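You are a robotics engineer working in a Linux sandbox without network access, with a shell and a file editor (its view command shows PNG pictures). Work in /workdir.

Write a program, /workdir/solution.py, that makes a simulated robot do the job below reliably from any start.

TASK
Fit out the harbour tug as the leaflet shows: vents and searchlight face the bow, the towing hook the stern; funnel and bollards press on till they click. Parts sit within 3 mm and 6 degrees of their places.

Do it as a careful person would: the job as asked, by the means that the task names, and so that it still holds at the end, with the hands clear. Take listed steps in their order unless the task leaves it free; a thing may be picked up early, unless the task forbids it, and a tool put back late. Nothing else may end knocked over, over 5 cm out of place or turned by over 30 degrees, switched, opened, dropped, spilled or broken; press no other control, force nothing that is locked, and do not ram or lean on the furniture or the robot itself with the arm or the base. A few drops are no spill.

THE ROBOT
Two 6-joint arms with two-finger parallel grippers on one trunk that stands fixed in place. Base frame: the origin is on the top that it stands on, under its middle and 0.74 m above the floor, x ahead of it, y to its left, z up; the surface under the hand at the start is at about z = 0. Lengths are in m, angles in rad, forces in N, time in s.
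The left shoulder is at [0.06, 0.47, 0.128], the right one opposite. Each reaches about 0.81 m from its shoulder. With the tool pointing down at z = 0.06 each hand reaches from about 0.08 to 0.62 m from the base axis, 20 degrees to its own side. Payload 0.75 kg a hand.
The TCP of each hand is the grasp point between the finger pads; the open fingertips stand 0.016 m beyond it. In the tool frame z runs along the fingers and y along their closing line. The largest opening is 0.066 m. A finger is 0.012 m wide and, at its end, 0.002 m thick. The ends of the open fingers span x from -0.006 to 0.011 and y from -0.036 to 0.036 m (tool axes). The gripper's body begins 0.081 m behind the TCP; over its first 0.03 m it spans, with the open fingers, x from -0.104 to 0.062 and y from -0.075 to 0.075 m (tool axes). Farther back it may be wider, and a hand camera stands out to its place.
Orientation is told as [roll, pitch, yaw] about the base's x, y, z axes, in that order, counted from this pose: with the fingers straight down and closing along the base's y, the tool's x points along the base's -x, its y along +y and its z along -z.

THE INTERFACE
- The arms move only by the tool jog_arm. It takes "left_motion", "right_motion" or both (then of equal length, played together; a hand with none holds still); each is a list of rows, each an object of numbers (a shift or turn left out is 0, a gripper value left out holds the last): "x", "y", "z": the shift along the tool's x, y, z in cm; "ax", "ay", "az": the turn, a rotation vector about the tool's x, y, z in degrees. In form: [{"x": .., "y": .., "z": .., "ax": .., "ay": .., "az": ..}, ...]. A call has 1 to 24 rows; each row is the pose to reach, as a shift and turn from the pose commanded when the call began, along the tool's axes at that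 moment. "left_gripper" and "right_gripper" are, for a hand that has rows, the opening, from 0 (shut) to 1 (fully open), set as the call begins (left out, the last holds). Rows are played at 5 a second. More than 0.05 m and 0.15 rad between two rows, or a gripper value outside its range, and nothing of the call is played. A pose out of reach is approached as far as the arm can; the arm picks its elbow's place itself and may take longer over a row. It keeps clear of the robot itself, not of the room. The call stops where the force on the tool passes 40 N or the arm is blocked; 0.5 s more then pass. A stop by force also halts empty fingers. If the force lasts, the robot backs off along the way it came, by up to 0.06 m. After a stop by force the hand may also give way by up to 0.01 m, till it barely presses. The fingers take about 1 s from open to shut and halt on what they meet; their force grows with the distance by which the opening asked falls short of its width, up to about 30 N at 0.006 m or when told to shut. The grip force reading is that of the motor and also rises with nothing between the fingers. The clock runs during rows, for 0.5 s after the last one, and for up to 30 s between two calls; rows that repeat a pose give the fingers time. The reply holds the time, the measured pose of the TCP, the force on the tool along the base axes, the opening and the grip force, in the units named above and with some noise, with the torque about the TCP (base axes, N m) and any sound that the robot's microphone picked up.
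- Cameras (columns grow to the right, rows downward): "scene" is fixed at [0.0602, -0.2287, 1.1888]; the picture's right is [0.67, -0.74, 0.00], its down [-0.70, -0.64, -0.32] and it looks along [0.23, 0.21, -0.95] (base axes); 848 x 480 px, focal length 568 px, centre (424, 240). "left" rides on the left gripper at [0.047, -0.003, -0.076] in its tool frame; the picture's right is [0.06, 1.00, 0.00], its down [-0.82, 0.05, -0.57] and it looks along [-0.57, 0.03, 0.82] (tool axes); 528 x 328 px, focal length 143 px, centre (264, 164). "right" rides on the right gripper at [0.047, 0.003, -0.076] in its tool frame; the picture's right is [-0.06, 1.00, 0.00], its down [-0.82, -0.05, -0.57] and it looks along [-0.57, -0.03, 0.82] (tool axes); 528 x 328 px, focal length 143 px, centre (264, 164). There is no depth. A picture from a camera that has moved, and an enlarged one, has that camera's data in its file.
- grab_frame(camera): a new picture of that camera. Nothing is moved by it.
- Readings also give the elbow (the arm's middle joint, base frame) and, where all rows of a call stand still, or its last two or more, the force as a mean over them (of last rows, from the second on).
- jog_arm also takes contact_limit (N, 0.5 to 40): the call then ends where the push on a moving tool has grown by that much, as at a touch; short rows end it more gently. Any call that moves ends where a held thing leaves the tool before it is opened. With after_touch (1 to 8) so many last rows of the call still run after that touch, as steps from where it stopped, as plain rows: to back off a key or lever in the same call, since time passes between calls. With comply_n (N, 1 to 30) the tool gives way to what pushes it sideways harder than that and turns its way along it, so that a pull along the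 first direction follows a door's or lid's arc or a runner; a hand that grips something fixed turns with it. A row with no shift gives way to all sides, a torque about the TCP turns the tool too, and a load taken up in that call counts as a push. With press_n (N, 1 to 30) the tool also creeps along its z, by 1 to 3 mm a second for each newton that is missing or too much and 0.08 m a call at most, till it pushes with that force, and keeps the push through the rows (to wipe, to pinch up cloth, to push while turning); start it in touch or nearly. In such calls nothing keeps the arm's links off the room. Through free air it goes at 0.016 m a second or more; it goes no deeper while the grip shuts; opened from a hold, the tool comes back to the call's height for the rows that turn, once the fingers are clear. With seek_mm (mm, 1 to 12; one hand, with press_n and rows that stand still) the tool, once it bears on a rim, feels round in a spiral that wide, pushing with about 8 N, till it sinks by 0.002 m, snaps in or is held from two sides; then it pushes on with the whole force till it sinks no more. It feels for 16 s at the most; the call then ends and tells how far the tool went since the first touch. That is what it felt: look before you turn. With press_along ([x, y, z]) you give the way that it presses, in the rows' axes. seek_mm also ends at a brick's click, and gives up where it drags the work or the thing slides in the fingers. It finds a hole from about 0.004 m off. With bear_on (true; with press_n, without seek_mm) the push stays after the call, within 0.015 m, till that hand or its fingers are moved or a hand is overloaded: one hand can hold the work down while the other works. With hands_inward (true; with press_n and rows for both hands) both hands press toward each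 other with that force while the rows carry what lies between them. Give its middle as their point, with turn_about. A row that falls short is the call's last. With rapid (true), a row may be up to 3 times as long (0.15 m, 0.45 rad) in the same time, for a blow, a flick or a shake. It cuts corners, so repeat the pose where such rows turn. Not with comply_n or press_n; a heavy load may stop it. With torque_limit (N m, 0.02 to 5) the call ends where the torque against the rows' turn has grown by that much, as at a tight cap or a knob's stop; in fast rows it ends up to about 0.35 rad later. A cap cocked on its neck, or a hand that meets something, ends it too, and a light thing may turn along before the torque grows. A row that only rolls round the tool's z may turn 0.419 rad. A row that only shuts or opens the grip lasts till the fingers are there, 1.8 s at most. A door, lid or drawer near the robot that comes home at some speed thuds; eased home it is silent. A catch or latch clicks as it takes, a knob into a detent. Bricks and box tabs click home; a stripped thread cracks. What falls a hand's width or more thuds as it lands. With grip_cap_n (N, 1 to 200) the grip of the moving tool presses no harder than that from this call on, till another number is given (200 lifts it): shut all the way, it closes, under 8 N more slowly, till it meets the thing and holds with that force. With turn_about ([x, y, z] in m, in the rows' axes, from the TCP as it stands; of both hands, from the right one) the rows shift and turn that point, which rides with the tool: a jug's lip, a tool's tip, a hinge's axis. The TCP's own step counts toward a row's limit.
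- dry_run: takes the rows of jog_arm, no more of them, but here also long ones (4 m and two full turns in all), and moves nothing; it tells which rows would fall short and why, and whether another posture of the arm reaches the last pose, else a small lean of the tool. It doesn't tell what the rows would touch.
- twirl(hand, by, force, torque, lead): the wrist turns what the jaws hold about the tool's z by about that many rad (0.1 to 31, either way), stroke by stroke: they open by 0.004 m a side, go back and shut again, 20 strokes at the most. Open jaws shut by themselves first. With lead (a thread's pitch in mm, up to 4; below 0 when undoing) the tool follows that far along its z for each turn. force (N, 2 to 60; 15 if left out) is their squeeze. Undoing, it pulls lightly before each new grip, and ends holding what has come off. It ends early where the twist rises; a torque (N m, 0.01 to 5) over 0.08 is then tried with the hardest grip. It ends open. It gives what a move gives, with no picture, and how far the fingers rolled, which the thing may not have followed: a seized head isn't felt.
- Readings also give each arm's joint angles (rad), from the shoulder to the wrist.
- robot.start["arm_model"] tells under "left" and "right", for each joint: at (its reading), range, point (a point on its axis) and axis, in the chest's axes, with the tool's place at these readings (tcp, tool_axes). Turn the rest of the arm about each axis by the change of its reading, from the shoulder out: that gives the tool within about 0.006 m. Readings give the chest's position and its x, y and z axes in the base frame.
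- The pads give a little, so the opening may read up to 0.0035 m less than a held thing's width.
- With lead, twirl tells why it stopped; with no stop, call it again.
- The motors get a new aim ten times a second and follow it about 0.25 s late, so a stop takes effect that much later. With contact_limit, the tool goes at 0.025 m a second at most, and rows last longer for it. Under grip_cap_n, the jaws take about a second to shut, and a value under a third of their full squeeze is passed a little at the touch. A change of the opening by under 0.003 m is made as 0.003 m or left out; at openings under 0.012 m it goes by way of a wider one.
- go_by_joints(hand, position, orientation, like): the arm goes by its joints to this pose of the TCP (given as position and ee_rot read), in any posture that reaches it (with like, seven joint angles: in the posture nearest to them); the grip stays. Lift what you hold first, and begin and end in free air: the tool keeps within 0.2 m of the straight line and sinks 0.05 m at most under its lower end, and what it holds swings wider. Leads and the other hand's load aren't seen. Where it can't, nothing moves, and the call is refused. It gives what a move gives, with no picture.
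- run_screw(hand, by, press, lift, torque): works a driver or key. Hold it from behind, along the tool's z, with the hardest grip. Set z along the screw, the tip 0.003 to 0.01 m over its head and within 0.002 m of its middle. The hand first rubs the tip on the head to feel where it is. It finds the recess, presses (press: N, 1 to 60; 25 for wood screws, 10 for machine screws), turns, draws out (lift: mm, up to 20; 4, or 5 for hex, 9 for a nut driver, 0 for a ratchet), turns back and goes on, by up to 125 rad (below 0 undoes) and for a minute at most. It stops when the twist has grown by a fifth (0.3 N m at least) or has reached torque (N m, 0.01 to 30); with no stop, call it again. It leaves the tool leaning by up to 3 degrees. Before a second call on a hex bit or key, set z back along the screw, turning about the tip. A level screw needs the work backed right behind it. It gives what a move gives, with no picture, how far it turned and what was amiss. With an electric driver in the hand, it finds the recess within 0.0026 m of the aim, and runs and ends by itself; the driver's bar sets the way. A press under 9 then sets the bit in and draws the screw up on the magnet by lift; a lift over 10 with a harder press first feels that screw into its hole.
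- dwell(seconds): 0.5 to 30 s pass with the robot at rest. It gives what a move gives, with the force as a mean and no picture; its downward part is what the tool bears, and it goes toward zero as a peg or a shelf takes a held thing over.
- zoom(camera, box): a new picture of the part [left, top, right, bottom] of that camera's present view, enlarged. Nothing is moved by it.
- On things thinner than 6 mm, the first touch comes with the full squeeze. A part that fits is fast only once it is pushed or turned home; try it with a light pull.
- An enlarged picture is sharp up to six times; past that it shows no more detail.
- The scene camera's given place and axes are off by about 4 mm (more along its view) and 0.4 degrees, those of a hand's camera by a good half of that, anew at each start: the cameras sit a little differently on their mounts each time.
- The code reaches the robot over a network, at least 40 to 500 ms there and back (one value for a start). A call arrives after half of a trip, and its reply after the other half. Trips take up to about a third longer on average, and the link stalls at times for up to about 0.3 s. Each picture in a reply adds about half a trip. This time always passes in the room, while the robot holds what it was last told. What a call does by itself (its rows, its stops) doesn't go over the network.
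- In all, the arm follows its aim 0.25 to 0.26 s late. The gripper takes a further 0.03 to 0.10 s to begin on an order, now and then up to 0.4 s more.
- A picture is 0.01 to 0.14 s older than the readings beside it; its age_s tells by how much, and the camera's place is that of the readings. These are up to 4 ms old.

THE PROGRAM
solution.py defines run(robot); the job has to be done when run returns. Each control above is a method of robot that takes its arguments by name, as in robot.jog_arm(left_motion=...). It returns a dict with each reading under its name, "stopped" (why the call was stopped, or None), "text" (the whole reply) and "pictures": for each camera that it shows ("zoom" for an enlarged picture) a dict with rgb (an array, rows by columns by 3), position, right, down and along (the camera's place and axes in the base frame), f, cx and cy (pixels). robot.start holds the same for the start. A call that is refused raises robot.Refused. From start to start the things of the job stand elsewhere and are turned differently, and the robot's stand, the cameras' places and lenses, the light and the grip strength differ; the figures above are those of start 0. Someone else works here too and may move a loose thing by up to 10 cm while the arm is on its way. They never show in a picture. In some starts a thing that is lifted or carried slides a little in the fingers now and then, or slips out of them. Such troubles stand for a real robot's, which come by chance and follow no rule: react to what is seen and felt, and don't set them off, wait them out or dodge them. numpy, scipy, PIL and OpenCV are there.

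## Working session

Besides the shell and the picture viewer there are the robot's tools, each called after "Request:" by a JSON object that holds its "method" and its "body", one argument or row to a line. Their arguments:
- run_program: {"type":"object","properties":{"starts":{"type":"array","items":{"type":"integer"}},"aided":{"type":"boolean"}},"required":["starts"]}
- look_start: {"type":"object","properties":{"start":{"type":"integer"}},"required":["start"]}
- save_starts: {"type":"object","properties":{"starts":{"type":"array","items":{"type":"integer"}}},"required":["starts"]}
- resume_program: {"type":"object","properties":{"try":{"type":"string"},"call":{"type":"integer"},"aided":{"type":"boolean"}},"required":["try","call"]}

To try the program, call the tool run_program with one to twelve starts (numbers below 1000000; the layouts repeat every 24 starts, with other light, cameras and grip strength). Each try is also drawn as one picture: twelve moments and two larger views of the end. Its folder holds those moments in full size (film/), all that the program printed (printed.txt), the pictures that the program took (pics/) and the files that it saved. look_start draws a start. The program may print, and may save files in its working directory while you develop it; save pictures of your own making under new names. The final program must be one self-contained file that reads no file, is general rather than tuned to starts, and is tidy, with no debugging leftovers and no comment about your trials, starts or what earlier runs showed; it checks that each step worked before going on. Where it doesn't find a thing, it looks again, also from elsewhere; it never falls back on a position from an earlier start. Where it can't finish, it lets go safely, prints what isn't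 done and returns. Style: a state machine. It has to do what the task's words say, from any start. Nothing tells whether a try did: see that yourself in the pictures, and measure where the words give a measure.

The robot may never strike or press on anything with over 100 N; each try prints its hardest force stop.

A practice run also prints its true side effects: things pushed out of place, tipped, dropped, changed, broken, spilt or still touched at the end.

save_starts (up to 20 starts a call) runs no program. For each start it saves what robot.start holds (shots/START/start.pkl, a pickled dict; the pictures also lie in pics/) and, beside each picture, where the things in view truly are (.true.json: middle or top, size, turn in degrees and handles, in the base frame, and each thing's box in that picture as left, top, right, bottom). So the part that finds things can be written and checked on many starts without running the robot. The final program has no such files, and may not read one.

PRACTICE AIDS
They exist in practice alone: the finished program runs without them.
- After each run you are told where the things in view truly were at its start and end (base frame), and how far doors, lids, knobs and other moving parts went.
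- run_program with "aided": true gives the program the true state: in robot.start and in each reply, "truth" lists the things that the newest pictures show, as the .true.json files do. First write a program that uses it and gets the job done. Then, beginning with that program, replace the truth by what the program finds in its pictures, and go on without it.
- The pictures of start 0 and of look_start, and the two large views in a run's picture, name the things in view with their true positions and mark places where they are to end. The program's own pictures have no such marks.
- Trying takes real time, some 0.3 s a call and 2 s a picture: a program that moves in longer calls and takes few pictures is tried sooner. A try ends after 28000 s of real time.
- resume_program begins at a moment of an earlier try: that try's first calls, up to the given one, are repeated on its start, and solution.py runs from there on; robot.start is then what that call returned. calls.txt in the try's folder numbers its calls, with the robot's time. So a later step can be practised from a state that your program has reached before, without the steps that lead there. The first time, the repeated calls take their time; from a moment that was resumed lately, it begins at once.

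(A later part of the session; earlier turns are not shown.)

```bash
cd /workdir && cat src/j_plan.py
```

```text
# ---------------------------------------------------------------- choosing grasps

LEAST_ROOM = -1.5 * MM
SPARE_OPENINGS = np.array([14, 9, 5.5]) * MM
PAD = frame([PAD_MIDDLE * MM, 0, 12 * MM])
# Where room is short the hand may stand askew to a part, which then turns in line with the pads as they close.
SKEW_ANGLES = np.array([(roll, twist) for roll in (0, 11, -11, 22, -22) for twist in (0, 20, -20)]) * DEG
SKEWS = PAD @ frames(np.zeros(3), spin(0, SKEW_ANGLES[:, 0]) @ spin(2, SKEW_ANGLES[:, 1])) @ inverse(PAD)
SKEW_COSTS = np.abs(SKEW_ANGLES) @ [9.0, 4.0]
STAGING_COST, EASY_COST, HARD_COST = 3.0, 3.0, 8.5


def strain(arm, tools):
    """How awkward tool poses are for an arm; infinite where it can't take them."""
    higher = tools.copy()
    higher[..., 2, 3] += 0.035
    slack = np.minimum(arm.chain.solve(tools)[1], arm.chain.solve(higher)[1])
    lean = np.arccos(np.clip(-tools[..., 2, 2], -1, 1))
    lowest = (tools[..., 2, :3] @ HAND_CORNERS.T).min(-1) + tools[..., 2, 3]
    reach = np.linalg.norm(tools[..., :2, 3] - arm.chain.base[:2, 3], axis=-1)
    cost = 0.6 * lean + 2 * lean ** 2 + 8 * np.maximum(0.25 - slack, 0) + 10 * np.maximum(reach - 0.56, 0)
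    for failed in arm.shunned:
        near = np.linalg.norm(tools[..., :3, 3] - failed[:3, 3], axis=-1) < 0.025
        cost = cost + 2.5 * near * np.exp(8 * ((tools[..., :3, :3] * failed[:3, :3]).sum((-1, -2)) - 3))
    return np.where((slack > 0.02) & (lean < 95 * DEG) & (lowest > 0.008), cost, np.inf)


def tightness(room):
    return (np.maximum(6 * MM - room, 0) / (3 * MM)) ** 2


def girth(model, T):
    """The opening at which the finger blades just clear a part that has the pose T in the tool frame."""
    x, y, z = apply(T, model.points).T / MM
    back = FINGERTIP - z
    between = (back > -1) & (back < 35) & (np.abs(x - PAD_MIDDLE + 0.08 * back) < 6 + 0.28 * back)
    return 2 * (np.abs(y) - 0.1 * np.maximum(back, 0))[between].max(initial=0) * MM


class Access:
    """How a hand gets at a part: the tool's pose, the opening, and shifts that lead away empty and loaded."""

    def __init__(self, arm, tool, grip, opening, empty, loaded, cost):
        self.arm, self.tool, self.grip, self.opening = arm, tool, grip, opening
        self.empty, self.loaded, self.cost = empty, loaded, cost


class Stance:
    """A pose in which a part is to be taken or left; it is seated if it fits into something there."""

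    def __init__(self, room, kind, pose, seated=False, askew=False):
        self.room, self.kind, self.pose, self.seated, self.known = room, kind, pose, seated, {}
        self.skews, self.weight = len(SKEWS) if askew else 1, 1.5 if seated else 1.0

    def own_room(self, tools, opening, pose=None):
        points = carried(inverse(self.pose if pose is None else pose) @ tools, hand_at(opening))
        return (self.kind.model.cover.distance(points, 0.02).reshape(len(tools), -1) - 0.5 * HAND_ROOM).min(1)

    def reachable(self, arm, tool, shifts):
        tools = frames(tool[:3, 3] + shifts, tool[:3, :3])
        postures, slack = arm.chain.solve(tools)
        return tools, np.where(slack > 0, self.room.for_links(arm, postures), -1)

    def leads_out(self, arm, tool, opening, load=None):
        """Whether the arm can rise into free air from a tool pose."""
        q = arm.chain.solve(tool)[0]
        return any(True for _ in Router(self.room, arm, [q], opening, load, 0.006).ways_up(q, 0.25))

    def way_empty(self, arm, tool, opening):
        """The least room on the way that frees the open hand, and its shift."""
        best = (LEAST_ROOM, None)
        for way in (-tool[:3, 2], UP, unit(UP - tool[:3, 2]))[:3 if tool[2, 2] > -0.99 else 1]:
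            for length in (0.045, 0.03, 0.07, 0.1, 0.13):
                tools, links = self.reachable(arm, tool, np.outer(np.linspace(0, length, 9)[1:], way))
                own = self.own_room(tools, opening)
                room = min(links.min(), self.room.for_hand(tools, opening).min(), own.min() + 3 * MM)
                if room <= best[0] and length < 0.04:
                    break
                if room > best[0] and own[-1] > 0.009 and self.leads_out(arm, tools[-1], opening):
                    best = (room, length * way)
                    break
            if best[0] > 5 * MM:
                break
        return best

    def way_loaded(self, arm, tool, grip, width):
        """The shifts that lift the part clear, sideways first if it lies under or hard by something."""
        sideways = [[reach * rot_z(turn)[:, 0] + 3 * MM * UP] for reach in (0.012, 0.025, 0.045)
                    for turn in np.arange(8) * np.pi / 4]
        held = tool @ grip
        start = self.room.for_load(held[None], self.kind.model, floor=False)[0]
        for first in [[]] + sideways * (not self.seated):
            corners = [0 * UP] + first + [sum(first) + (self.kind.entry * self.seated + 0.025) * UP]
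            shifts = np.concatenate([np.linspace(a, b, 5)[1:] for a, b in zip(corners, corners[1:])])
            rooms = self.room.for_load(frames(held[:3, 3] + shifts, held[:3, :3]), self.kind.model, floor=False)
            if not self.seated and (rooms < np.minimum(start - 0.5 * MM + 0.1 * np.linalg.norm(shifts, axis=1), 3 * MM)).any():
                continue
            tools, links = self.reachable(arm, tool, shifts)
            if min(links.min(), self.room.for_hand(tools, width).min()) > LEAST_ROOM and self.leads_out(
                    arm, tools[-1], width, (self.kind.model, grip)):
                return corners[1:]
        return None

    def access(self, arm, tool, grip, width):
        """The best way for a hand to get at the part from a tool pose, to hold it with a grip, or None."""
        least = max(girth(self.kind.model, inverse(tool) @ self.pose), width)
        if not arm.load and (least > FULL_OPENING - 4 * MM or self.own_room(np.eye(4)[None], width + 3.2 * MM, grip)[0] < 0):
            return None
        openings, best, loaded = np.unique(np.clip(least + SPARE_OPENINGS, 0.013, FULL_OPENING))[::-1], None, None
        for opening in openings:
            cost = (openings[0] - opening) / (8 * MM)
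            room = self.room.for_hand(tool[None], opening)[0]
            if room < LEAST_ROOM or best and best.cost <= cost + tightness(room):
                continue
            on_the_way, empty = self.way_empty(arm, tool, opening)
            loaded = loaded or empty is not None and self.way_loaded(arm, tool, grip, width)
            if loaded is None:
                return None
            cost += tightness(min(room, on_the_way)) + 1.5 * (len(loaded or ()) > 1)
            if empty is not None and (not best or cost < best.cost):
                best = Access(arm, tool, grip, opening, empty, loaded, cost)
        return best

    def best_access(self, arm, tools, grips, width, extras=0.0, bounds=None):
        """The best access from any of some tool poses, which have extra costs and are known to cost their bounds."""
        costs, best = strain(arm, tools) + extras, None
        bounds = costs if bounds is None else bounds
        for k in np.argsort(bounds)[:min(np.isfinite(bounds).sum(), 10)]:
            if best and best.cost <= bounds[k] + 0.3:
                break
            access = self.access(arm, tools[k], grips[k], width)
            if access:
                access.cost += costs[k]
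                best = access if not best or access.cost < best.cost else best
        return best

    def access_with(self, arm, grip, width):
        """The best access for a part that is held already."""
        tools = self.pose @ self.kind.equals @ inverse(grip)
        return self.best_access(arm, tools, [grip] * len(tools), width)

    def bounds(self, arm):
        """The least that each grasp can cost at each skew, by a rough check."""
        if arm not in self.known:
            tools = self.pose @ self.kind.grasps[:, None] @ SKEWS[:self.skews]
            costs = strain(arm, tools) + SKEW_COSTS[:self.skews]
            near = np.isfinite(costs)
            openings = np.broadcast_to(self.kind.widths[:, None], near.shape)[near] + SPARE_OPENINGS[-1]
            rooms = self.room.roughly_for_hand(tools[near], np.minimum(openings, FULL_OPENING))
            costs[near] += np.where(rooms > LEAST_ROOM, tightness(rooms), np.inf)
            self.known[arm] = costs
        return self.known[arm]

    def family_bounds(self, arm):
        """For each grasp that heads a family, the least that any grasp in it can cost."""
        bounds = np.full(len(self.kind.grasps), np.inf)
        np.minimum.at(bounds, self.kind.families, self.weight * self.bounds(arm).min(1))
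        return bounds

    def family_access(self, arm, family):
        if (arm, family) not in self.known:
            members = self.kind.families == family
            grasps = self.kind.grasps[members]
            self.known[arm, family] = self.best_access(
                arm, (self.pose @ grasps[:, None] @ SKEWS[:self.skews]).reshape(-1, 4, 4),
                np.repeat(np.linalg.inv(grasps), self.skews, 0), self.kind.widths[family],
                np.tile(SKEW_COSTS[:self.skews], len(grasps)), self.bounds(arm)[members].ravel())
        return self.known[arm, family]


class Move:
    """One pick and place with a grasp of a certain family."""

    def __init__(self, thing, target, family, take, leave):
        self.thing, self.target, self.take, self.leave = thing, target, take, leave
        self.arm, self.width = take.arm, thing.kind.widths[family]
        self.cost = thing.kind.costs[family] + take.cost + target.weight * leave.cost


def by_cost(arms, stances, most):
    """Arms and families of grasps, in the order of the least that they can cost at all of some stances."""
    bounds = np.array([sum(stance.family_bounds(arm) for stance in stances) + stances[0].kind.costs for arm in arms])
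    for index in np.argsort(bounds, axis=None)[:min(most, np.isfinite(bounds).sum())]:
        yield bounds.flat[index], arms[index // bounds.shape[1]], index % bounds.shape[1]


def best_move(arms, thing, source, target, limit=np.inf):
    """The cheapest move between two stances that costs less than the limit, or None."""
    best = None
    for bound, arm, family in by_cost(arms, (source, target), 80):
        if bound >= (best.cost - 0.3 if best else limit):
            break
        take = source.family_access(arm, family)
        leave = take and target.family_access(arm, family)
        move = leave and Move(thing, target, family, take, leave)
        if move and move.cost < (best.cost if best else limit):
            best = move
    return best


def workable(arms, stance, count):
    """Some arms and families of grasps that can get at a stance, with their costs, the cheapest first."""
    found = []
    for bound, arm, family in by_cost(arms, [stance], 120):
        if len(found) >= count and bound > min(entry[0] for entry in found) - 0.3:
            break
        access = stance.family_access(arm, family)
        if access:
            found.append((access.cost + stance.kind.costs[family], arm, family))
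    return sorted(found, key=lambda entry: entry[0])[:count]


def least_cost(arms, stance):
    return min((cost for cost, _, _ in workable(arms, stance, 1)), default=np.inf)


def source_of(arms, room, thing):
    """A part's stance where it is, with skewed grasps if no plain one is easy."""
    plain = Stance(room, thing.kind, thing.pose)
    return plain if least_cost(arms, plain) < EASY_COST else Stance(room, thing.kind, thing.pose, askew=True)


def free_places(site, thing, keep_clear):
    """Some places spread over the open table where a part could be left, and what speaks against each."""
    places = np.stack(np.meshgrid(np.arange(0.03, 0.53, 0.02), np.arange(-0.42, 0.43, 0.02), [0.0]), -1).reshape(-1, 3)
    hull, cover = site.hull()[:3, 3], Cover(site.solids([thing]) + list(keep_clear))
    places = places[(places[:, 0] < hull[0] + 0.05) | (np.abs(places[:, 1] - hull[1]) > 0.25)]
    radius = np.linalg.norm(thing.model.size[:2]) / 2
    spare = np.min([cover.distance(places + z * UP, radius + 0.08) for z in (0.012, 0.04, 0.07)], 0) - radius
    costs = np.where(spare > 0.012, 25 * (0.08 - spare) + np.linalg.norm(places - thing.middle(), axis=1), np.inf)
    costs += 30 * np.maximum(np.linalg.norm([places - arm.chain.base[:3, 3] for arm in site.rig.arms.values()], axis=2).min(0) - 0.47, 0)
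    found = []
    while len(found) < 10 and np.isfinite(costs.min()):
        found.append((costs.min(), places[costs.argmin()]))
        costs[np.linalg.norm(places - found[-1][1], axis=1) < 0.09] = np.inf
    return found


def stages(site, thing, rest, stances, keep_clear):
    """Poses of a part in one rest on the open table, each with the least that moves to some stances can cost."""
    kind, places = thing.kind, free_places(site, thing, keep_clear)
    turns = spin(2, np.arange(12) * np.pi / 6 / (kind.turns if abs(rest[2, 2]) > 0.99 else 1))
    poses = np.array([frame(place, turn) @ rest for _, place in places for turn in turns]).reshape(-1, 4, 4)
    tools = rest @ kind.grasps
    clear = (tools[:, 2, 2] < 0.1) & (Room([]).roughly_for_hand(tools, kind.widths + SPARE_OPENINGS[-1]) > LEAST_ROOM)
    least = np.full((len(stances), len(poses)), np.inf)
    for arm in site.rig.arms.values():
        bounds = np.array([stance.family_bounds(arm) + kind.costs for stance in stances])[:, kind.families]
        useful = clear & np.isfinite(bounds).any(0)
        strains = strain(arm, poses[:, None] @ kind.grasps[useful])
        least = np.minimum(least, (bounds[:, None, useful] + strains).min(2, initial=np.inf))
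    costs = least.sum(0) + np.repeat([cost for cost, _ in places], len(turns))
    return [(cost, pose) for cost, pose in zip(costs, poses) if cost < np.inf]


def move_by_stages(site, thing, source, target, limit=np.inf, keep_clear=()):
    """The first of two moves that take a part to its target by way of the table, and their cost together."""
    kind, arms, best = thing.kind, list(site.rig.arms.values()), None
    rests = [rest for rest in kind.rests if rest[2, 2] > (-0.2 if thing.fallen() or kind.clicks else 0.9)]
    found = [entry for rest in rests for entry in stages(site, thing, rest, (source, target), keep_clear)]
    tried = []
    for bound, pose in sorted(found, key=lambda entry: entry[0]):
        if len(tried) > (5 if best else 15) or bound > limit + 0.5:
            break
        if sum(gap(pose, other)[0] < 0.03 for other in tried) < 3:
            tried.append(pose)
            second = best_move(arms, thing, Stance(target.room, kind, pose), target, limit)
            first = second and best_move(arms, thing, source, Stance(source.room, kind, pose), limit - second.cost)
            if first:
                best, limit = first, first.cost + second.cost
    return best, limit


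def move_aside(site, thing, source, keep_clear=()):
    """A move that takes a part to a free place, as upright as it can be turned."""
    for rest in sorted(thing.kind.rests, key=lambda rest: -rest[2, 2]):
        for _, pose in sorted(stages(site, thing, rest, [source], keep_clear), key=lambda entry: entry[0])[:24:4]:
            move = best_move(list(site.rig.arms.values()), thing, source, Stance(source.room, thing.kind, pose))
            if move:
                return move
    return None


def plan(site, kind):
    """The next move that brings a part of a kind toward a slot, what it costs to get there, and the slot."""
    arms, best = list(site.rig.arms.values()), (None, np.inf, None)
    sources = {thing: source_of(arms, Room(site.solids([thing])), thing) for thing in site.loose(kind)}
    room = Room(site.solids(list(sources)))
    pairs = itertools.product(sources.items(), [(slot, Stance(room, kind, site.place_of(slot), True)) for slot in site.slots_for(kind)])
    pairs = sorted(pairs, key=lambda pair: min((bound for bound, _, _ in by_cost(arms, (pair[0][1], pair[1][1]), 1)), default=np.inf))
    for (thing, source), (slot, target) in pairs:
        move = best_move(arms, thing, source, target, best[1] - 0.3)
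        best = (move, move.cost, slot) if move else best
    for (thing, source), (slot, target) in pairs:
        staging = STAGING_COST * (1 + thing.moves)
        if best[1] < staging + 4 * kind.clicks or best[0] and not best[0].target.seated:
            break
        move, cost = move_by_stages(site, thing, source, target, best[1] - staging)
        best = (move, cost + staging, slot) if move else best
    return best


def fetch(site, thing, keep_clear=()):
    """A move that takes a part to where it will be easy to fit from."""
    slot = site.slots_for(thing.kind)[-1]
    source = source_of(list(site.rig.arms.values()), Room(site.solids([thing])), thing)
    target = Stance(Room(site.solids([thing], slot)), thing.kind, site.place_of(slot), True)
    return move_by_stages(site, thing, source, target, np.inf, keep_clear)[0] or move_aside(site, thing, source, keep_clear)


def make_room(site, thing):
    """A move that takes away a loose part which keeps the hand from another, if that helps much."""
    arms, others = list(site.rig.arms.values()), [other for other in site.loose() if other is not thing]
    alone = source_of(arms, Room(site.solids(site.loose())), thing)
    now = least_cost(arms, source_of(arms, Room(site.solids([thing])), thing))
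    for cost, arm, family in workable(arms, alone, 4):
        take = alone.family_access(arm, family)
        tools = frames(take.tool[:3, 3] + np.linspace(0 * UP, take.empty, 6), take.tool[:3, :3])
        rooms = [Room(other.model.placed(other.pose)).for_hand(tools, take.opening, floor=False).min() for other in others]
        swept_out = [(solid, tool) for tool in tools[::5] for solid in HAND_BODY + finger_solids(take.opening)]
        for k in np.argsort(rooms) if cost < now - STAGING_COST else ():
            move = rooms[k] < 5 * MM and fetch(site, others[k], swept_out)
            if move and move.take.cost < now:
                return move
    return None


def forestall(site, thing):
    """A move that is needed now because the parts fitted meanwhile would keep the hand from a part, or None."""
    arms, slot = list(site.rig.arms.values()), site.slots_for(thing.kind)[-1]
    gone = [other for other in site.loose() if site.slots_for(other.kind)[-1].step < slot.step] + [thing]
    later = least_cost(arms, source_of(arms, Room(site.solids(gone, slot)), thing))
    if later < EASY_COST + 1:
        return None
    now = least_cost(arms, source_of(arms, Room(site.solids([thing])), thing))
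    alone = least_cost(arms, source_of(arms, Room(site.solids(site.loose())), thing))
    move = alone < later - STAGING_COST and (make_room(site, thing) or now < later - 1 and fetch(site, thing))
    if later > HARD_COST and (not move or move.take.cost > HARD_COST):
        return shove_aside(site, thing) or move or None
    return move or None


def place_for_load(site, arm, width):
    """A stance on the open table, and its access, in which the part can be left that an arm holds; or None."""
    thing, room = arm.load, Room(site.solids())
    places, hanging = free_places(site, thing, ()), frame(axes=DOWNWARD) @ thing.grip
    lowest = min(apply(hanging, thing.model.points)[:, 2].min(), -(FINGERTIP + 2) * MM)
    for rest in sorted(thing.kind.rests, key=lambda rest: -rest[2, 2]) + [shifted(hanging, -lowest * UP)]:
        poses = np.array([frame(place, turn) @ rest for _, place in places for turn in spin(2, np.arange(12) * np.pi / 6)])
        strains = strain(arm, poses[:, None] @ thing.kind.equals @ inverse(thing.grip)).min(1)
        costs = strains + np.repeat([cost for cost, _ in places], 12)
        for k in np.argsort(costs)[:min(8, (strains < 2 * EASY_COST).sum())]:
            stance = Stance(room, thing.kind, poses[k])
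            access = stance.access_with(arm, thing.grip, width)
            if access:
                return stance, access
    return None


def way_back(site, move):
    """A stance, and its access, in which a held part goes back to where it was taken from."""
    take, grip = move.take, move.thing.grip
    return (Stance(Room(site.solids()), move.thing.kind, take.tool @ grip),
            Access(take.arm, take.tool, grip, take.opening, take.empty, take.loaded, take.cost))


def pointing(tips, leans):
    """Tool poses that bring the shut fingertips to a point, in many turns at each of some leans."""
    turns = np.arange(12) * np.pi / 6
    axes = np.array([rot_z(turn) @ rot_y(lean) @ rot_z(twist - turn) @ DOWNWARD
                     for lean in leans for turn in (turns[:1] if lean == 0 else turns) for twist in turns])
    return frames(tips - axes @ [PAD_MIDDLE * MM, 0, FINGERTIP * MM], axes)


def rough_cost(room, arm, tools, opening=0.0):
    """Roughly what it costs to hold the empty hand at each of some tool poses."""
    costs = strain(arm, tools)
    near = np.isfinite(costs)
    rooms = room.roughly_for_hand(tools[near], np.full(near.sum(), opening))
    costs[near] += np.where(rooms > LEAST_ROOM, tightness(rooms), np.inf)
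    return costs


def way_to_press(site, thing):
    """The best access for shut fingers to the top of a part that stands in its seat, or None."""
    top = apply(thing.pose, thing.kind.crown)
    tools, stance, found = pointing(top, (0, 0.12, 0.25)), Stance(Room(site.solids([thing])), thing.kind, thing.pose), []
    for arm in site.rig.arms.values():
        costs = rough_cost(stance.room, arm, tools) + np.linalg.norm(top - arm.chain.base[:3, 3]) * 4
        for k in np.argsort(costs)[:min(6, np.isfinite(costs).sum())]:
            room, empty = stance.way_empty(arm, shifted(tools[k], 6 * MM * UP), 0.0)
            if empty is not None:
                found.append(Access(arm, tools[k], None, 0.0, empty, None, costs[k] + tightness(room)))
    return min(found, key=lambda access: access.cost, default=None)


class Shove:
    """A slide of a part along the table by shut fingers, which follow the loaded shifts of their access."""

    def __init__(self, thing, take):
        self.thing, self.take, self.arm = thing, take, take.arm


def shoves(site, thing, room):
    """The slides for which a part has room, each with how freely a hand can come down on where it ends."""
    least = min(room.for_load(thing.pose[None], thing.model, floor=False)[0] - MM, 3 * MM)
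    for way in spin(2, np.arange(16) * np.pi / 8)[:, :, 0]:
        slides = np.outer(np.arange(1, 11) * 0.01, way)
        free = room.for_load(frames(thing.pose[:3, 3] + slides, thing.pose[:3, :3]), thing.model, floor=False) > least
        for slide in slides[np.cumprod(free & on_table(thing.middle() + 1.5 * slides)) > 0][3::3]:
            tools = pointing((thing.middle() + slide) * [1, 1, 0] + 0.008 * UP, (0, 0.3))
            costs = np.min([rough_cost(room, arm, tools, 0.05) for arm in site.rig.arms.values()], 0)
            yield slide, np.exp(-costs / EASY_COST).mean()


def shove_aside(site, thing):
    """A shove that takes a part to where it should be easier to get hold of, or None."""
    room, points, found = Room(site.solids([thing])), apply(thing.pose, thing.model.points), []
    low = points[points[:, 2] < 0.028]
    for slide, freedom in shoves(site, thing, room):
        way, middle = unit(slide), low.mean(0) * [1, 1, 0]
        tools = pointing(middle + (((low - middle) @ way).min() - 0.011) * way + 6 * MM * UP, (0, 0.25, 0.5, 0.75))
        for arm in site.rig.arms.values() if freedom > 0 else ():
            costs = rough_cost(room, arm, tools) - np.log(freedom) * 2 - 1.5 * tools[:, :3, 2] @ way
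            for k in np.argsort(costs)[:min(6, np.isfinite(costs).sum())]:
                path = frames(tools[k, :3, 3] + np.linspace(0, slide + 5 * MM * way, 6), tools[k, :3, :3])
                found.append((costs[k] + rough_cost(room, arm, path).max(), arm, path))
    stance = Stance(room, thing.kind, thing.pose)
    for cost, arm, path in sorted((entry for entry in found if entry[0] < np.inf), key=lambda entry: entry[0])[:40]:
        slide = path[-1, :3, 3] - path[0, :3, 3]
        if room.for_hand(path, 0.0).min() > LEAST_ROOM and stance.own_room(path[:1], 0.0)[0] > 2 * MM:
            first = stance.way_empty(arm, path[0], 0.0)[1]
            last = Stance(room, thing.kind, shifted(thing.pose, slide)).way_empty(arm, path[-1], 0.0)[1]
            if first is not None and last is not None:
                back = slide - 4 * MM * unit(slide)
                return Shove(thing, Access(arm, path[0], None, 0.0, first, [slide, back, back + last], cost))
    return None
```

```bash
cd /workdir && cat src/k_hand.py src/d_with_kit.py
```

```text
# ---------------------------------------------------------------- handling a part

GENTLE_GRIP = 7


def in_tool(grip, shift, turn):
    """The covariance of a held part's pose from deviations (mm, degrees) along and about the axes at the pads."""
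    carry = adjoint(inverse(grip) @ PAD)
    return carry @ spread(shift, turn) @ carry.T


def go(arm, target, pace=0.02, **options):
    stopped = arm.slide(target, pace, **options)
    if stopped:
        raise Trouble(stopped)


def ease_to(arm, target, within, tries):
    """Takes the tool straight to a pose, and corrects what it misses by along the base's axes."""
    for _ in range(tries):
        go(arm, target, 0.012)
        if (np.abs(arm.pose()[:3, 3] - target[:3, 3]) < np.array(within) * MM).all():
            break


def go_above(site, access, shift, opening=None):
    travel(site, access.arm, access.arm.chain.solve(shifted(access.tool, shift))[0], opening)


def back_off(site, arm):
    """Takes a hand that was stopped into free air by the roomiest way."""
    here, room, choices = arm.pose(), Room(site.solids()), []
    arm.adrift = False
    for way in (UP, unit(UP - here[:3, 2]), -here[:3, 2]):
        if arm.straight(here, shifted(here, 0.05 * way)) is not None:
            tools = frames(here[:3, 3] + np.outer([0.01, 0.02, 0.035, 0.05], way), here[:3, :3])
            choices.append((room.for_hand(tools, arm.opening()).sum(), way))
    if choices:
        arm.slide(shifted(here, 0.05 * max(choices, key=lambda choice: choice[0])[1]))
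    arm.take_up()


def holds(arm, width):
    return abs(arm.opening() - width + 0.5 * MM) < max(4 * MM, 0.12 * width) and arm.opening() > 2.5 * MM


def is_empty(arm, width):
    return arm.opening() < max(min(width - 6 * MM, 0.5 * width), 2.5 * MM)


def grasp(access, thing, width):
    """Closes the fingers on a part; tells whether they hold it."""
    arm = access.arm
    if abs(arm.opening() - access.opening) > 1.5 * MM:
        arm.set_fingers(access.opening)
    go(arm, shifted(access.tool, 0.012 * unit(access.empty)))
    ease_to(arm, access.tool, (1.5, 1.5, 1.2), 3)
    for _ in range(2):
        if apply(arm.pose(), hand_at(access.opening))[:, 2].min() < 5 * MM and arm.pushes_down() > 8:
            go(arm, shifted(arm.pose(), 1.5 * MM * UP))
    missed = to_twist(inverse(access.tool @ PAD) @ arm.pose() @ PAD) * [1, 0, 1, 0, 1, 0]
    arm.set_fingers(0.0, GENTLE_GRIP)
    arm.set_fingers(0.0)
    thing.grip = PAD @ inverse(from_twist(missed)) @ inverse(PAD) @ access.grip
    return holds(arm, width)


def study_grip(site, arm):
    """Finds in a picture how the part sits in the fingers; gives the fit, or None if it can't be made out."""
    thing = arm.load
    shot = site.rig.shoot(arm.side, apply(arm.pose() @ thing.grip, thing.model.box), 0.012)
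    search, T, best = Search(site, shot, [thing]), shot.tool() @ thing.grip, None
    for margin, *doubt in ((0.0, (0.7, 0.4, 0.7), (1, 1.5, 1)), (0.04, (3, 0.6, 3), (2, 9, 2)), (0.1, (5, 1, 5), (6, 20, 6))):
        if not best or best.support < 0.55 or margin < 0.1:
            fit = search.judge(thing.kind, locate(thing.model, search.view, T, in_tool(thing.grip, *doubt), 3.0, 3000))
            best = fit if not best or fit.support > best.support + margin and fit.traced > best.traced else best
    if best.support < 0.42:
        return None
    thing.grip = inverse(shot.tool()) @ best.pose
    return best


def study_ground(site, arm, slot):
    """Where pictures show a slot to be, by the hull and by the part that bears the slot."""
    hull = site.learn_from_hull(site.rig.zoom(arm.side, np.array([264, 110]), 0.67))
    seen = np.eye(4) if hull is None else hull @ inverse(site.hull())
    if slot.bearer:
        bearer = slot.bearer.thing
        search, T = Search(site, site.rig.shoot(arm.side, bearer.corners(), 0.008), [bearer]), seen @ bearer.pose
        fit = search.judge(bearer.kind, locate(bearer.model, search.view, T, bearer.cov + search.shot.wobble(T), 3.0, 1500))
        if fit.support > 0.55 and fit.shown > 0.25 and gap(T, fit.pose)[0] < 2 * MM:
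            return fit.pose @ slot.place
    return seen @ site.place_of(slot)


def bear_down(arm, target, force, pace=0.01, rest=0):
    """Lowers the tool toward a pose and pushes down with a force; tells how far above the pose it stays."""
    path = arm.straight(arm.pose(), target)
    if path is None:
        raise Trouble("the way leaves the arm's reach")
    stopped = arm.follow(np.r_[path, path[-1:]], pace, push=-force * UP, rest=rest)
    if stopped:
        raise Trouble(stopped)
    return arm.pose()[2, 3] - target[2, 3]


def press_home(arm, slot, most):
    """Pushes straight down, harder each time, till a click is heard or the force reads as high as it may."""
    here = arm.pose()
    for force in range(9, 34, 4):
        if slot.clicked or arm.pushes_down() > most:
            break
        bear_down(arm, frame([*here[:2, 3], arm.pose()[2, 3] - 0.5 * MM], here[:3, :3]), force, 0.012, 2)


def rise_over(seat, pose, model):
    """How far the highest corner of a part's underside stands above its seat."""
    return apply(inverse(seat) @ pose, model.box[::2])[:, 2].max()


class Hunch:
    """Where, beside the place that the pictures gave, a seat may truly lie."""

    STEP, CATCH = 0.25 * MM, 1.1 * MM

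    def __init__(self):
        self.offsets = np.stack(np.meshgrid(*[np.arange(-20, 21) * self.STEP] * 2, [0.0], indexing="ij"), -1)[:, :, 0]
        squares = (self.offsets ** 2).sum(-1)
        self.odds = np.exp(-0.5 * squares / (0.8 * MM) ** 2) + 0.04 * np.exp(-0.5 * squares / (2 * MM) ** 2)

    def best(self):
        return self.offsets.reshape(-1, 3)[cv2.GaussianBlur(self.odds, (0, 0), 0.7 * self.CATCH / self.STEP).argmax()]

    def rule_out(self, offset):
        self.odds *= 1 - 0.85 / (1 + (np.linalg.norm((self.offsets - offset)[..., :2], axis=-1) / self.CATCH) ** 6)


def try_seat(site, arm, slot, seat, hunch, force):
    """Lowers the held part once where its seat most likely is; tells whether it went all the way down."""
    thing, entry = arm.load, arm.load.kind.entry
    tool = shifted(seat, hunch.best()) @ inverse(thing.grip)
    ease_to(arm, shifted(tool, (entry + 3.5 * MM) * UP), (0.6, 0.6, 1.5), 3)
    left = bear_down(arm, shifted(tool, max(0.3 * entry, entry - 6 * MM) * UP), 2.5)
    offset, sank = (arm.pose() @ thing.grip - seat)[:3, 3], left < min(0.7 * entry, 6 * MM) - 2.6 * MM
    if sank:
        here = arm.pose()
        bear_down(arm, frame([*here[:2, 3], tool[2, 3]], here[:3, :3]), force)
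        study_grip(site, arm)
        if slot.clicked or rise_over(seat, arm.pose() @ thing.grip, thing.model) < min(0.45 * entry, 3.5 * MM):
            return True
    hunch.rule_out(offset)
    here = arm.pose()
    go(arm, shifted(here, (entry + 4 * MM - apply(inverse(seat) @ here @ thing.grip, thing.model.box)[:, 2].min()) * UP))
    return False


def misplacement(kind, seat, pose):
    """The shift and the angle by which a part is off its seat, allowing for its equal turns."""
    shift = apply(pose, kind.model.centre) - apply(seat, kind.model.centre)
    if kind.turns == ROUND:
        return shift, np.arccos(min(seat[:3, 2] @ pose[:3, 2], 1))
    return shift, min(gap(seat @ equal, pose)[1] for equal in kind.equals)


def study_seated(site, shot, thing, seat):
    """Fits a part at its seat and about it; gives the better fit, and whether that has the part in its place."""
    search, kind, best = Search(site, shot, [thing]), thing.kind, None
    for rise, doubt in ((0.0, (0.5, 0.3, 0.5, 2.0)), (0.4 * kind.entry, (1.5, 0.4 * kind.entry / MM, 4.0, 4.0))):
        pose = shifted(seat, rise * UP)
        fit = search.judge(kind, locate(kind.model, search.view, pose, level_doubt(pose, *doubt) + shot.wobble(pose), 3.0, 2500))
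        best = fit if not best or fit.support > best.support + 0.04 and fit.traced > best.traced else best
    shift, turn = misplacement(kind, seat, best.pose)
    sight = unit(apply(seat, kind.model.centre) - shot.pose()[:3, 3])
    across, along = np.linalg.norm(np.cross(shift, sight)), abs(shift @ sight)
    return best, best.support > 0.5 and across < 1.7 * MM and along < 4.2 * MM and turn < 5 * DEG


def on_its_stud(kind, seat, pose):
    """Whether a part has entered its seat, so that a push can take it home."""
    shift, turn = misplacement(kind, seat, pose)
    return np.linalg.norm(shift[:2]) < 3 * MM and shift[2] < kind.entry - MM and turn < 12 * DEG


def seen_aslant(site, arm, thing):
    """Whether a hand's camera has a clear, slanting view of a part from where it is."""
    camera = Camera({**site.rig.wide[arm.side], "rgb": np.empty(site.rig.shapes[arm.side][::-1])}, site.rig.eye(arm.side),
                    site.solids([thing]) + [(solid, arm.pose()) for solid in finger_solids(arm.opening())])
    sight = thing.middle() - camera.pose[:3, 3]
    return (np.linalg.norm(sight) < 0.25 and unit(sight)[2] > -0.85 and unit(sight) @ camera.pose[:3, 2] > 0.75
            and camera.sees(apply(thing.pose, thing.model.points[::5])).mean() > 0.7)

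# ---------------------------------------------------------------- the parts' kinds and places

# Each colour as the logarithms of red and of blue over green and of its brightness, all against the table's grey.
COLOURS = {"black": (0.03, -0.02, -1.15), "blue": (-0.4, 0.47, -0.36), "brass": (0.3, -0.7, -0.55),
           "brown": (0.45, -0.3, -0.7), "cream": (0.02, -0.11, 0.36), "fir": (-0.39, -0.31, -0.88),
           "green": (-0.5, -0.56, -0.58), "lead": (0.0, 0.02, -0.4), "maroon": (0.6, -0.1, -1.2),
           "ochre": (0.26, -0.51, -0.12), "pale": (0.01, -0.01, 0.16), "pine": (0.19, -0.35, -0.02),
           "red": (1.05, -0.08, -0.68), "rope": (0.1, -0.21, 0.02), "rust": (0.7, -0.44, -0.7),
           "steel": (0.03, -0.03, -0.29), "white": (0.01, -0.03, 0.33), "wood": (0.32, -0.38, -0.22),
           "yellow": (0.14, -1.05, -0.04)}
ROUND = 24
FINGERTIP, PAD_MIDDLE = 16.3, 3.4


def pinch(axis, width, places, cost=0.0, depth=4.0):
    """Places where the fingers can close along an axis, reaching past each by depth."""
    return [(np.array(place, float), np.eye(3)[axis] if np.isscalar(axis) else axis, width, cost, depth) for place in places]


def faces(length, width, heights, cost=0.0, x=0.0):
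    """Pinches on the four sides of a block, at their middles and towards their ends."""
    pinches = []
    for axis, across, along in ((1, width, length), (0, length, width)):
        steps = [0.0] if along < 30 else np.linspace(7 - along / 2, along / 2 - 7, 3 if along < 60 else 5)
        for step in steps if across < 60 else ():
            pinches += pinch(axis, across, [[x + step * axis, step * (1 - axis), z] for z in heights], cost + abs(step) / 20)
    return pinches


def shaft(diameter, heights, cost=0.0, depth=4.0, x=0.0):
    """Pinches all round an upright cylinder."""
    return [one for a in np.arange(ROUND // 2) * 2 * np.pi / ROUND
            for one in pinch(rot_z(a)[:, 0], diameter, [[x, 0, z] for z in heights], cost, depth)]


class Kind:
    """One kind of part: turns counts its equal turns about z, and it sinks by entry (mm) into its seat."""

    def __init__(self, name, model, turns, pinches, entry=8.0, clicks=False):
        self.name, self.model, self.turns, self.entry, self.clicks = name, model, turns, entry * MM, clicks
        self.equals = frames(np.zeros(3), spin(2, np.arange(turns) * 2 * np.pi / turns))
        grasps, widths, costs = [], [], []
        for place, axis, width, cost, depth in pinches:
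            for side in (axis, -axis):
                ahead = -UP if abs(side[2]) < 0.5 else np.eye(3)[0]
                axes = np.c_[np.cross(side, ahead), side, ahead] @ spin(1, np.arange(48) * np.pi / 24)
                grasps.append(frames((place - axes @ [PAD_MIDDLE, 0, FINGERTIP - depth]) * MM, axes))
                widths.append(np.full(48, width * MM))
                costs.append(np.full(48, cost))
        self.grasps, self.widths, self.costs = map(np.concatenate, (grasps, widths, costs))
        self.crown = model.points[np.linalg.norm(model.points[:, :2], axis=1) < 3.5 * MM, 2].max() * UP
        self.families = self.find_families()
        self.rests = self.find_rests()
        self.usual = [rest for rest in self.rests if abs(rest[2, 2] - (not clicks)) < 0.1][:1]

    def find_families(self):
        """Numbers the grasps so that those which differ by an equal turn have the same number."""
        keys = [(grasps[:, :3] * [1, 1, 1, 50]).reshape(-1, 12) for grasps in (self.grasps, self.equals[-1] @ self.grasps)]
        distance, after = cKDTree(keys[0]).query(keys[1])
        families = np.arange(len(self.grasps))
        after = np.where(distance < 1e-3, after, families)
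        for _ in range(self.turns):
            families = np.minimum(families, families[after])
        return families

    def find_rests(self):
        """The poses in which the part can lie on a level, with its middle over the origin, the steadiest first."""
        points = np.concatenate([s.corners + s.radius * np.sign(s.corners - s.corners.mean(0)) for s in self.model.solids])
        points = points - self.model.points.mean(0)
        ups = -ConvexHull(points).equations[:, :3]
        found = []
        for up in ups[np.unique(ups.round(3), axis=0, return_index=True)[1]]:
            R = Rotation.align_vectors([UP], [up])[0].as_matrix()
            laid = points @ R.T
            foot = cv2.convexHull(np.float32(laid[laid[:, 2] < laid[:, 2].min() + 0.05 * MM, :2] / MM))
            found.append((cv2.pointPolygonTest(foot, (0, 0), True) * MM / -laid[:, 2].min(), R))
        rests = []
        for steadiness, R in sorted(found, key=lambda entry: -entry[0]):
            if steadiness > 0.08 and all((self.equals[:, :3, :3] @ R[2] @ rest[2, :3]).max() < 0.95 for rest in rests):
                lowest = min((s.corners @ R[2]).min() - s.radius for s in self.model.solids)
                rests.append(frame([*-(R @ self.model.centre)[:2], -lowest], R))
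        return rests


class Slot:
    """A part's place (mm) on the hull, or on the part in another slot, and the leaflet's step that fills it."""

    def __init__(self, step, kind, place, bearer=None):
        self.step, self.kind, self.place, self.bearer = step, kind, frame(np.array(place) * MM), bearer
        self.tries = 0
        self.clear()

    def clear(self):
        self.thing, self.clicked, self.reviewed, self.presses = None, False, False, 0

    def wants_click(self):
        return self.kind.clicks and not self.clicked


def kit_slots():
    """The leaflet's steps; every part's x is to point to the bow."""
    motor = Kind("drive motor", drive_motor(), 2, pinch(1, 21, [[x, 0, 17.4] for x in (0, -9, 9)], depth=3.5)
                 + pinch(0, 30, [[0, 0, 19]], 1.0), entry=4)
    ballast = Kind("ballast weight", ballast_weight(), 2, faces(34, 26, (12, 16)) + pinch(2, 22, [[0, 0, 11]], 1.0), entry=4)
    battery = Kind("battery pack", battery_pack(), 2, faces(35, 19, (13, 18)) + pinch(2, 25.5, [[0, 0, 13]], 1.0), entry=4)
    receiver = Kind("radio receiver", radio_receiver(), 2, faces(28, 22, (11, 15)) + pinch(2, 22, [[0, 0, 11]], 1.0), entry=4)
    casing = Kind("engine casing", engine_casing(), 1, faces(92, 58, (24, 29)) + shaft(14, [41], 4.0, 3.5, 20)
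                  + pinch(2, 36, [[x, 0, 18] for x in (0, 38, -38)], 3.0), entry=14)
    house = Kind("deckhouse", deckhouse(), 1, faces(92, 58, (26, 34)) + faces(24, 28, [46], 3.0, 16)
                 + pinch(2, 42, [[x, y, 21] for x in (-8, 38) for y in (-20, 20)], 3.0), entry=14)
    bitt = Kind("bollard", bollard(), ROUND, shaft(12, [10], depth=3.0) + pinch(2, 22, [[0, 0, 11]], 1.0, 3.0), clicks=True)
    winch = Kind("anchor winch", anchor_winch(), 2, pinch(1, 28, [[0, 0, 19.5]]) + faces(22, 32, [6.5], 0.8))
    boat = Kind("lifeboat", lifeboat(), 2, pinch(1, 25.3, [[0, 0, 20.5]]) + pinch(0, 36, [[0, 0, 5.5]], 2.0)
                + pinch(2, 26, [[0, 0, 13]], 3.0))
    post = Kind("towing post", towing_post(), 1, pinch(1, 14, [[0, 0, z] for z in (13, 20)]) + pinch(0, 14, [[0, 0, 8]], 1.0)
                + pinch(2, 28, [[0, 0, 14]], 3.0))
    vent = Kind("cowl vent", cowl_vent(), 1, faces(13, 13, [7.5]) + shaft(9.4, [19], 1.0))
    stack = Kind("funnel", funnel(), ROUND, shaft(32, [34, 46], depth=6.0), entry=10, clicks=True)
    bridge = Kind("wheelhouse", wheelhouse(), 2, faces(44, 46, (17, 25)) + faces(24, 28, [37.5], 4.0))
    roof = Kind("wheelhouse roof", wheelhouse_roof(), 2, faces(50, 54, [6]) + faces(6, 6, [16], 4.0)
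                + pinch(2, 11, [[x, y, 5.5] for x, y in ((18, 0), (-18, 0), (0, 20), (0, -20))], 3.0), entry=5)
    lamp = Kind("searchlight", searchlight(), 1, pinch(1, 15, [[0, 0, 19.5]]) + pinch(0, 15.7, [[0, 0, 19.5]], 0.3)
                + faces(13, 13, [7], 0.3))
    pole = Kind("mast", mast(), 2, shaft(6.8, [56]) + shaft(6.5, [70], 0.3) + shaft(6.3, [84], 1.0) + faces(18, 18, [9]))
    slots = [Slot(2, kind, [x, 0, BAY_FLOOR]) for kind, x in ((motor, -71.5), (ballast, -29.5), (battery, 29.5), (receiver, 71.5))]
    aft, fore = Slot(3, casing, [-50.5, 0, BAY_FLOOR]), Slot(3, house, [50.5, 0, BAY_FLOOR])
    slots += [aft, fore] + [Slot(4, bitt, [x, side * y, DECK]) for x, y in ((-157, 37), (130, 40)) for side in (1, -1)]
    slots += [Slot(5, kind, [x, 0, DECK]) for kind, x in ((winch, 163), (boat, -167), (post, -111))]
    slots += [Slot(6, vent, [-24, y, 36], aft) for y in (18, -18)] + [Slot(6, stack, [20, 0, 36], aft)]
    cabin = Slot(7, bridge, [16, 0, 42], fore)
    top = Slot(8, roof, [0, 0, 34], cabin)
    return slots + [cabin, top, Slot(9, lamp, [0, 0, 11], top), Slot(9, pole, [118, 0, DECK])]
```

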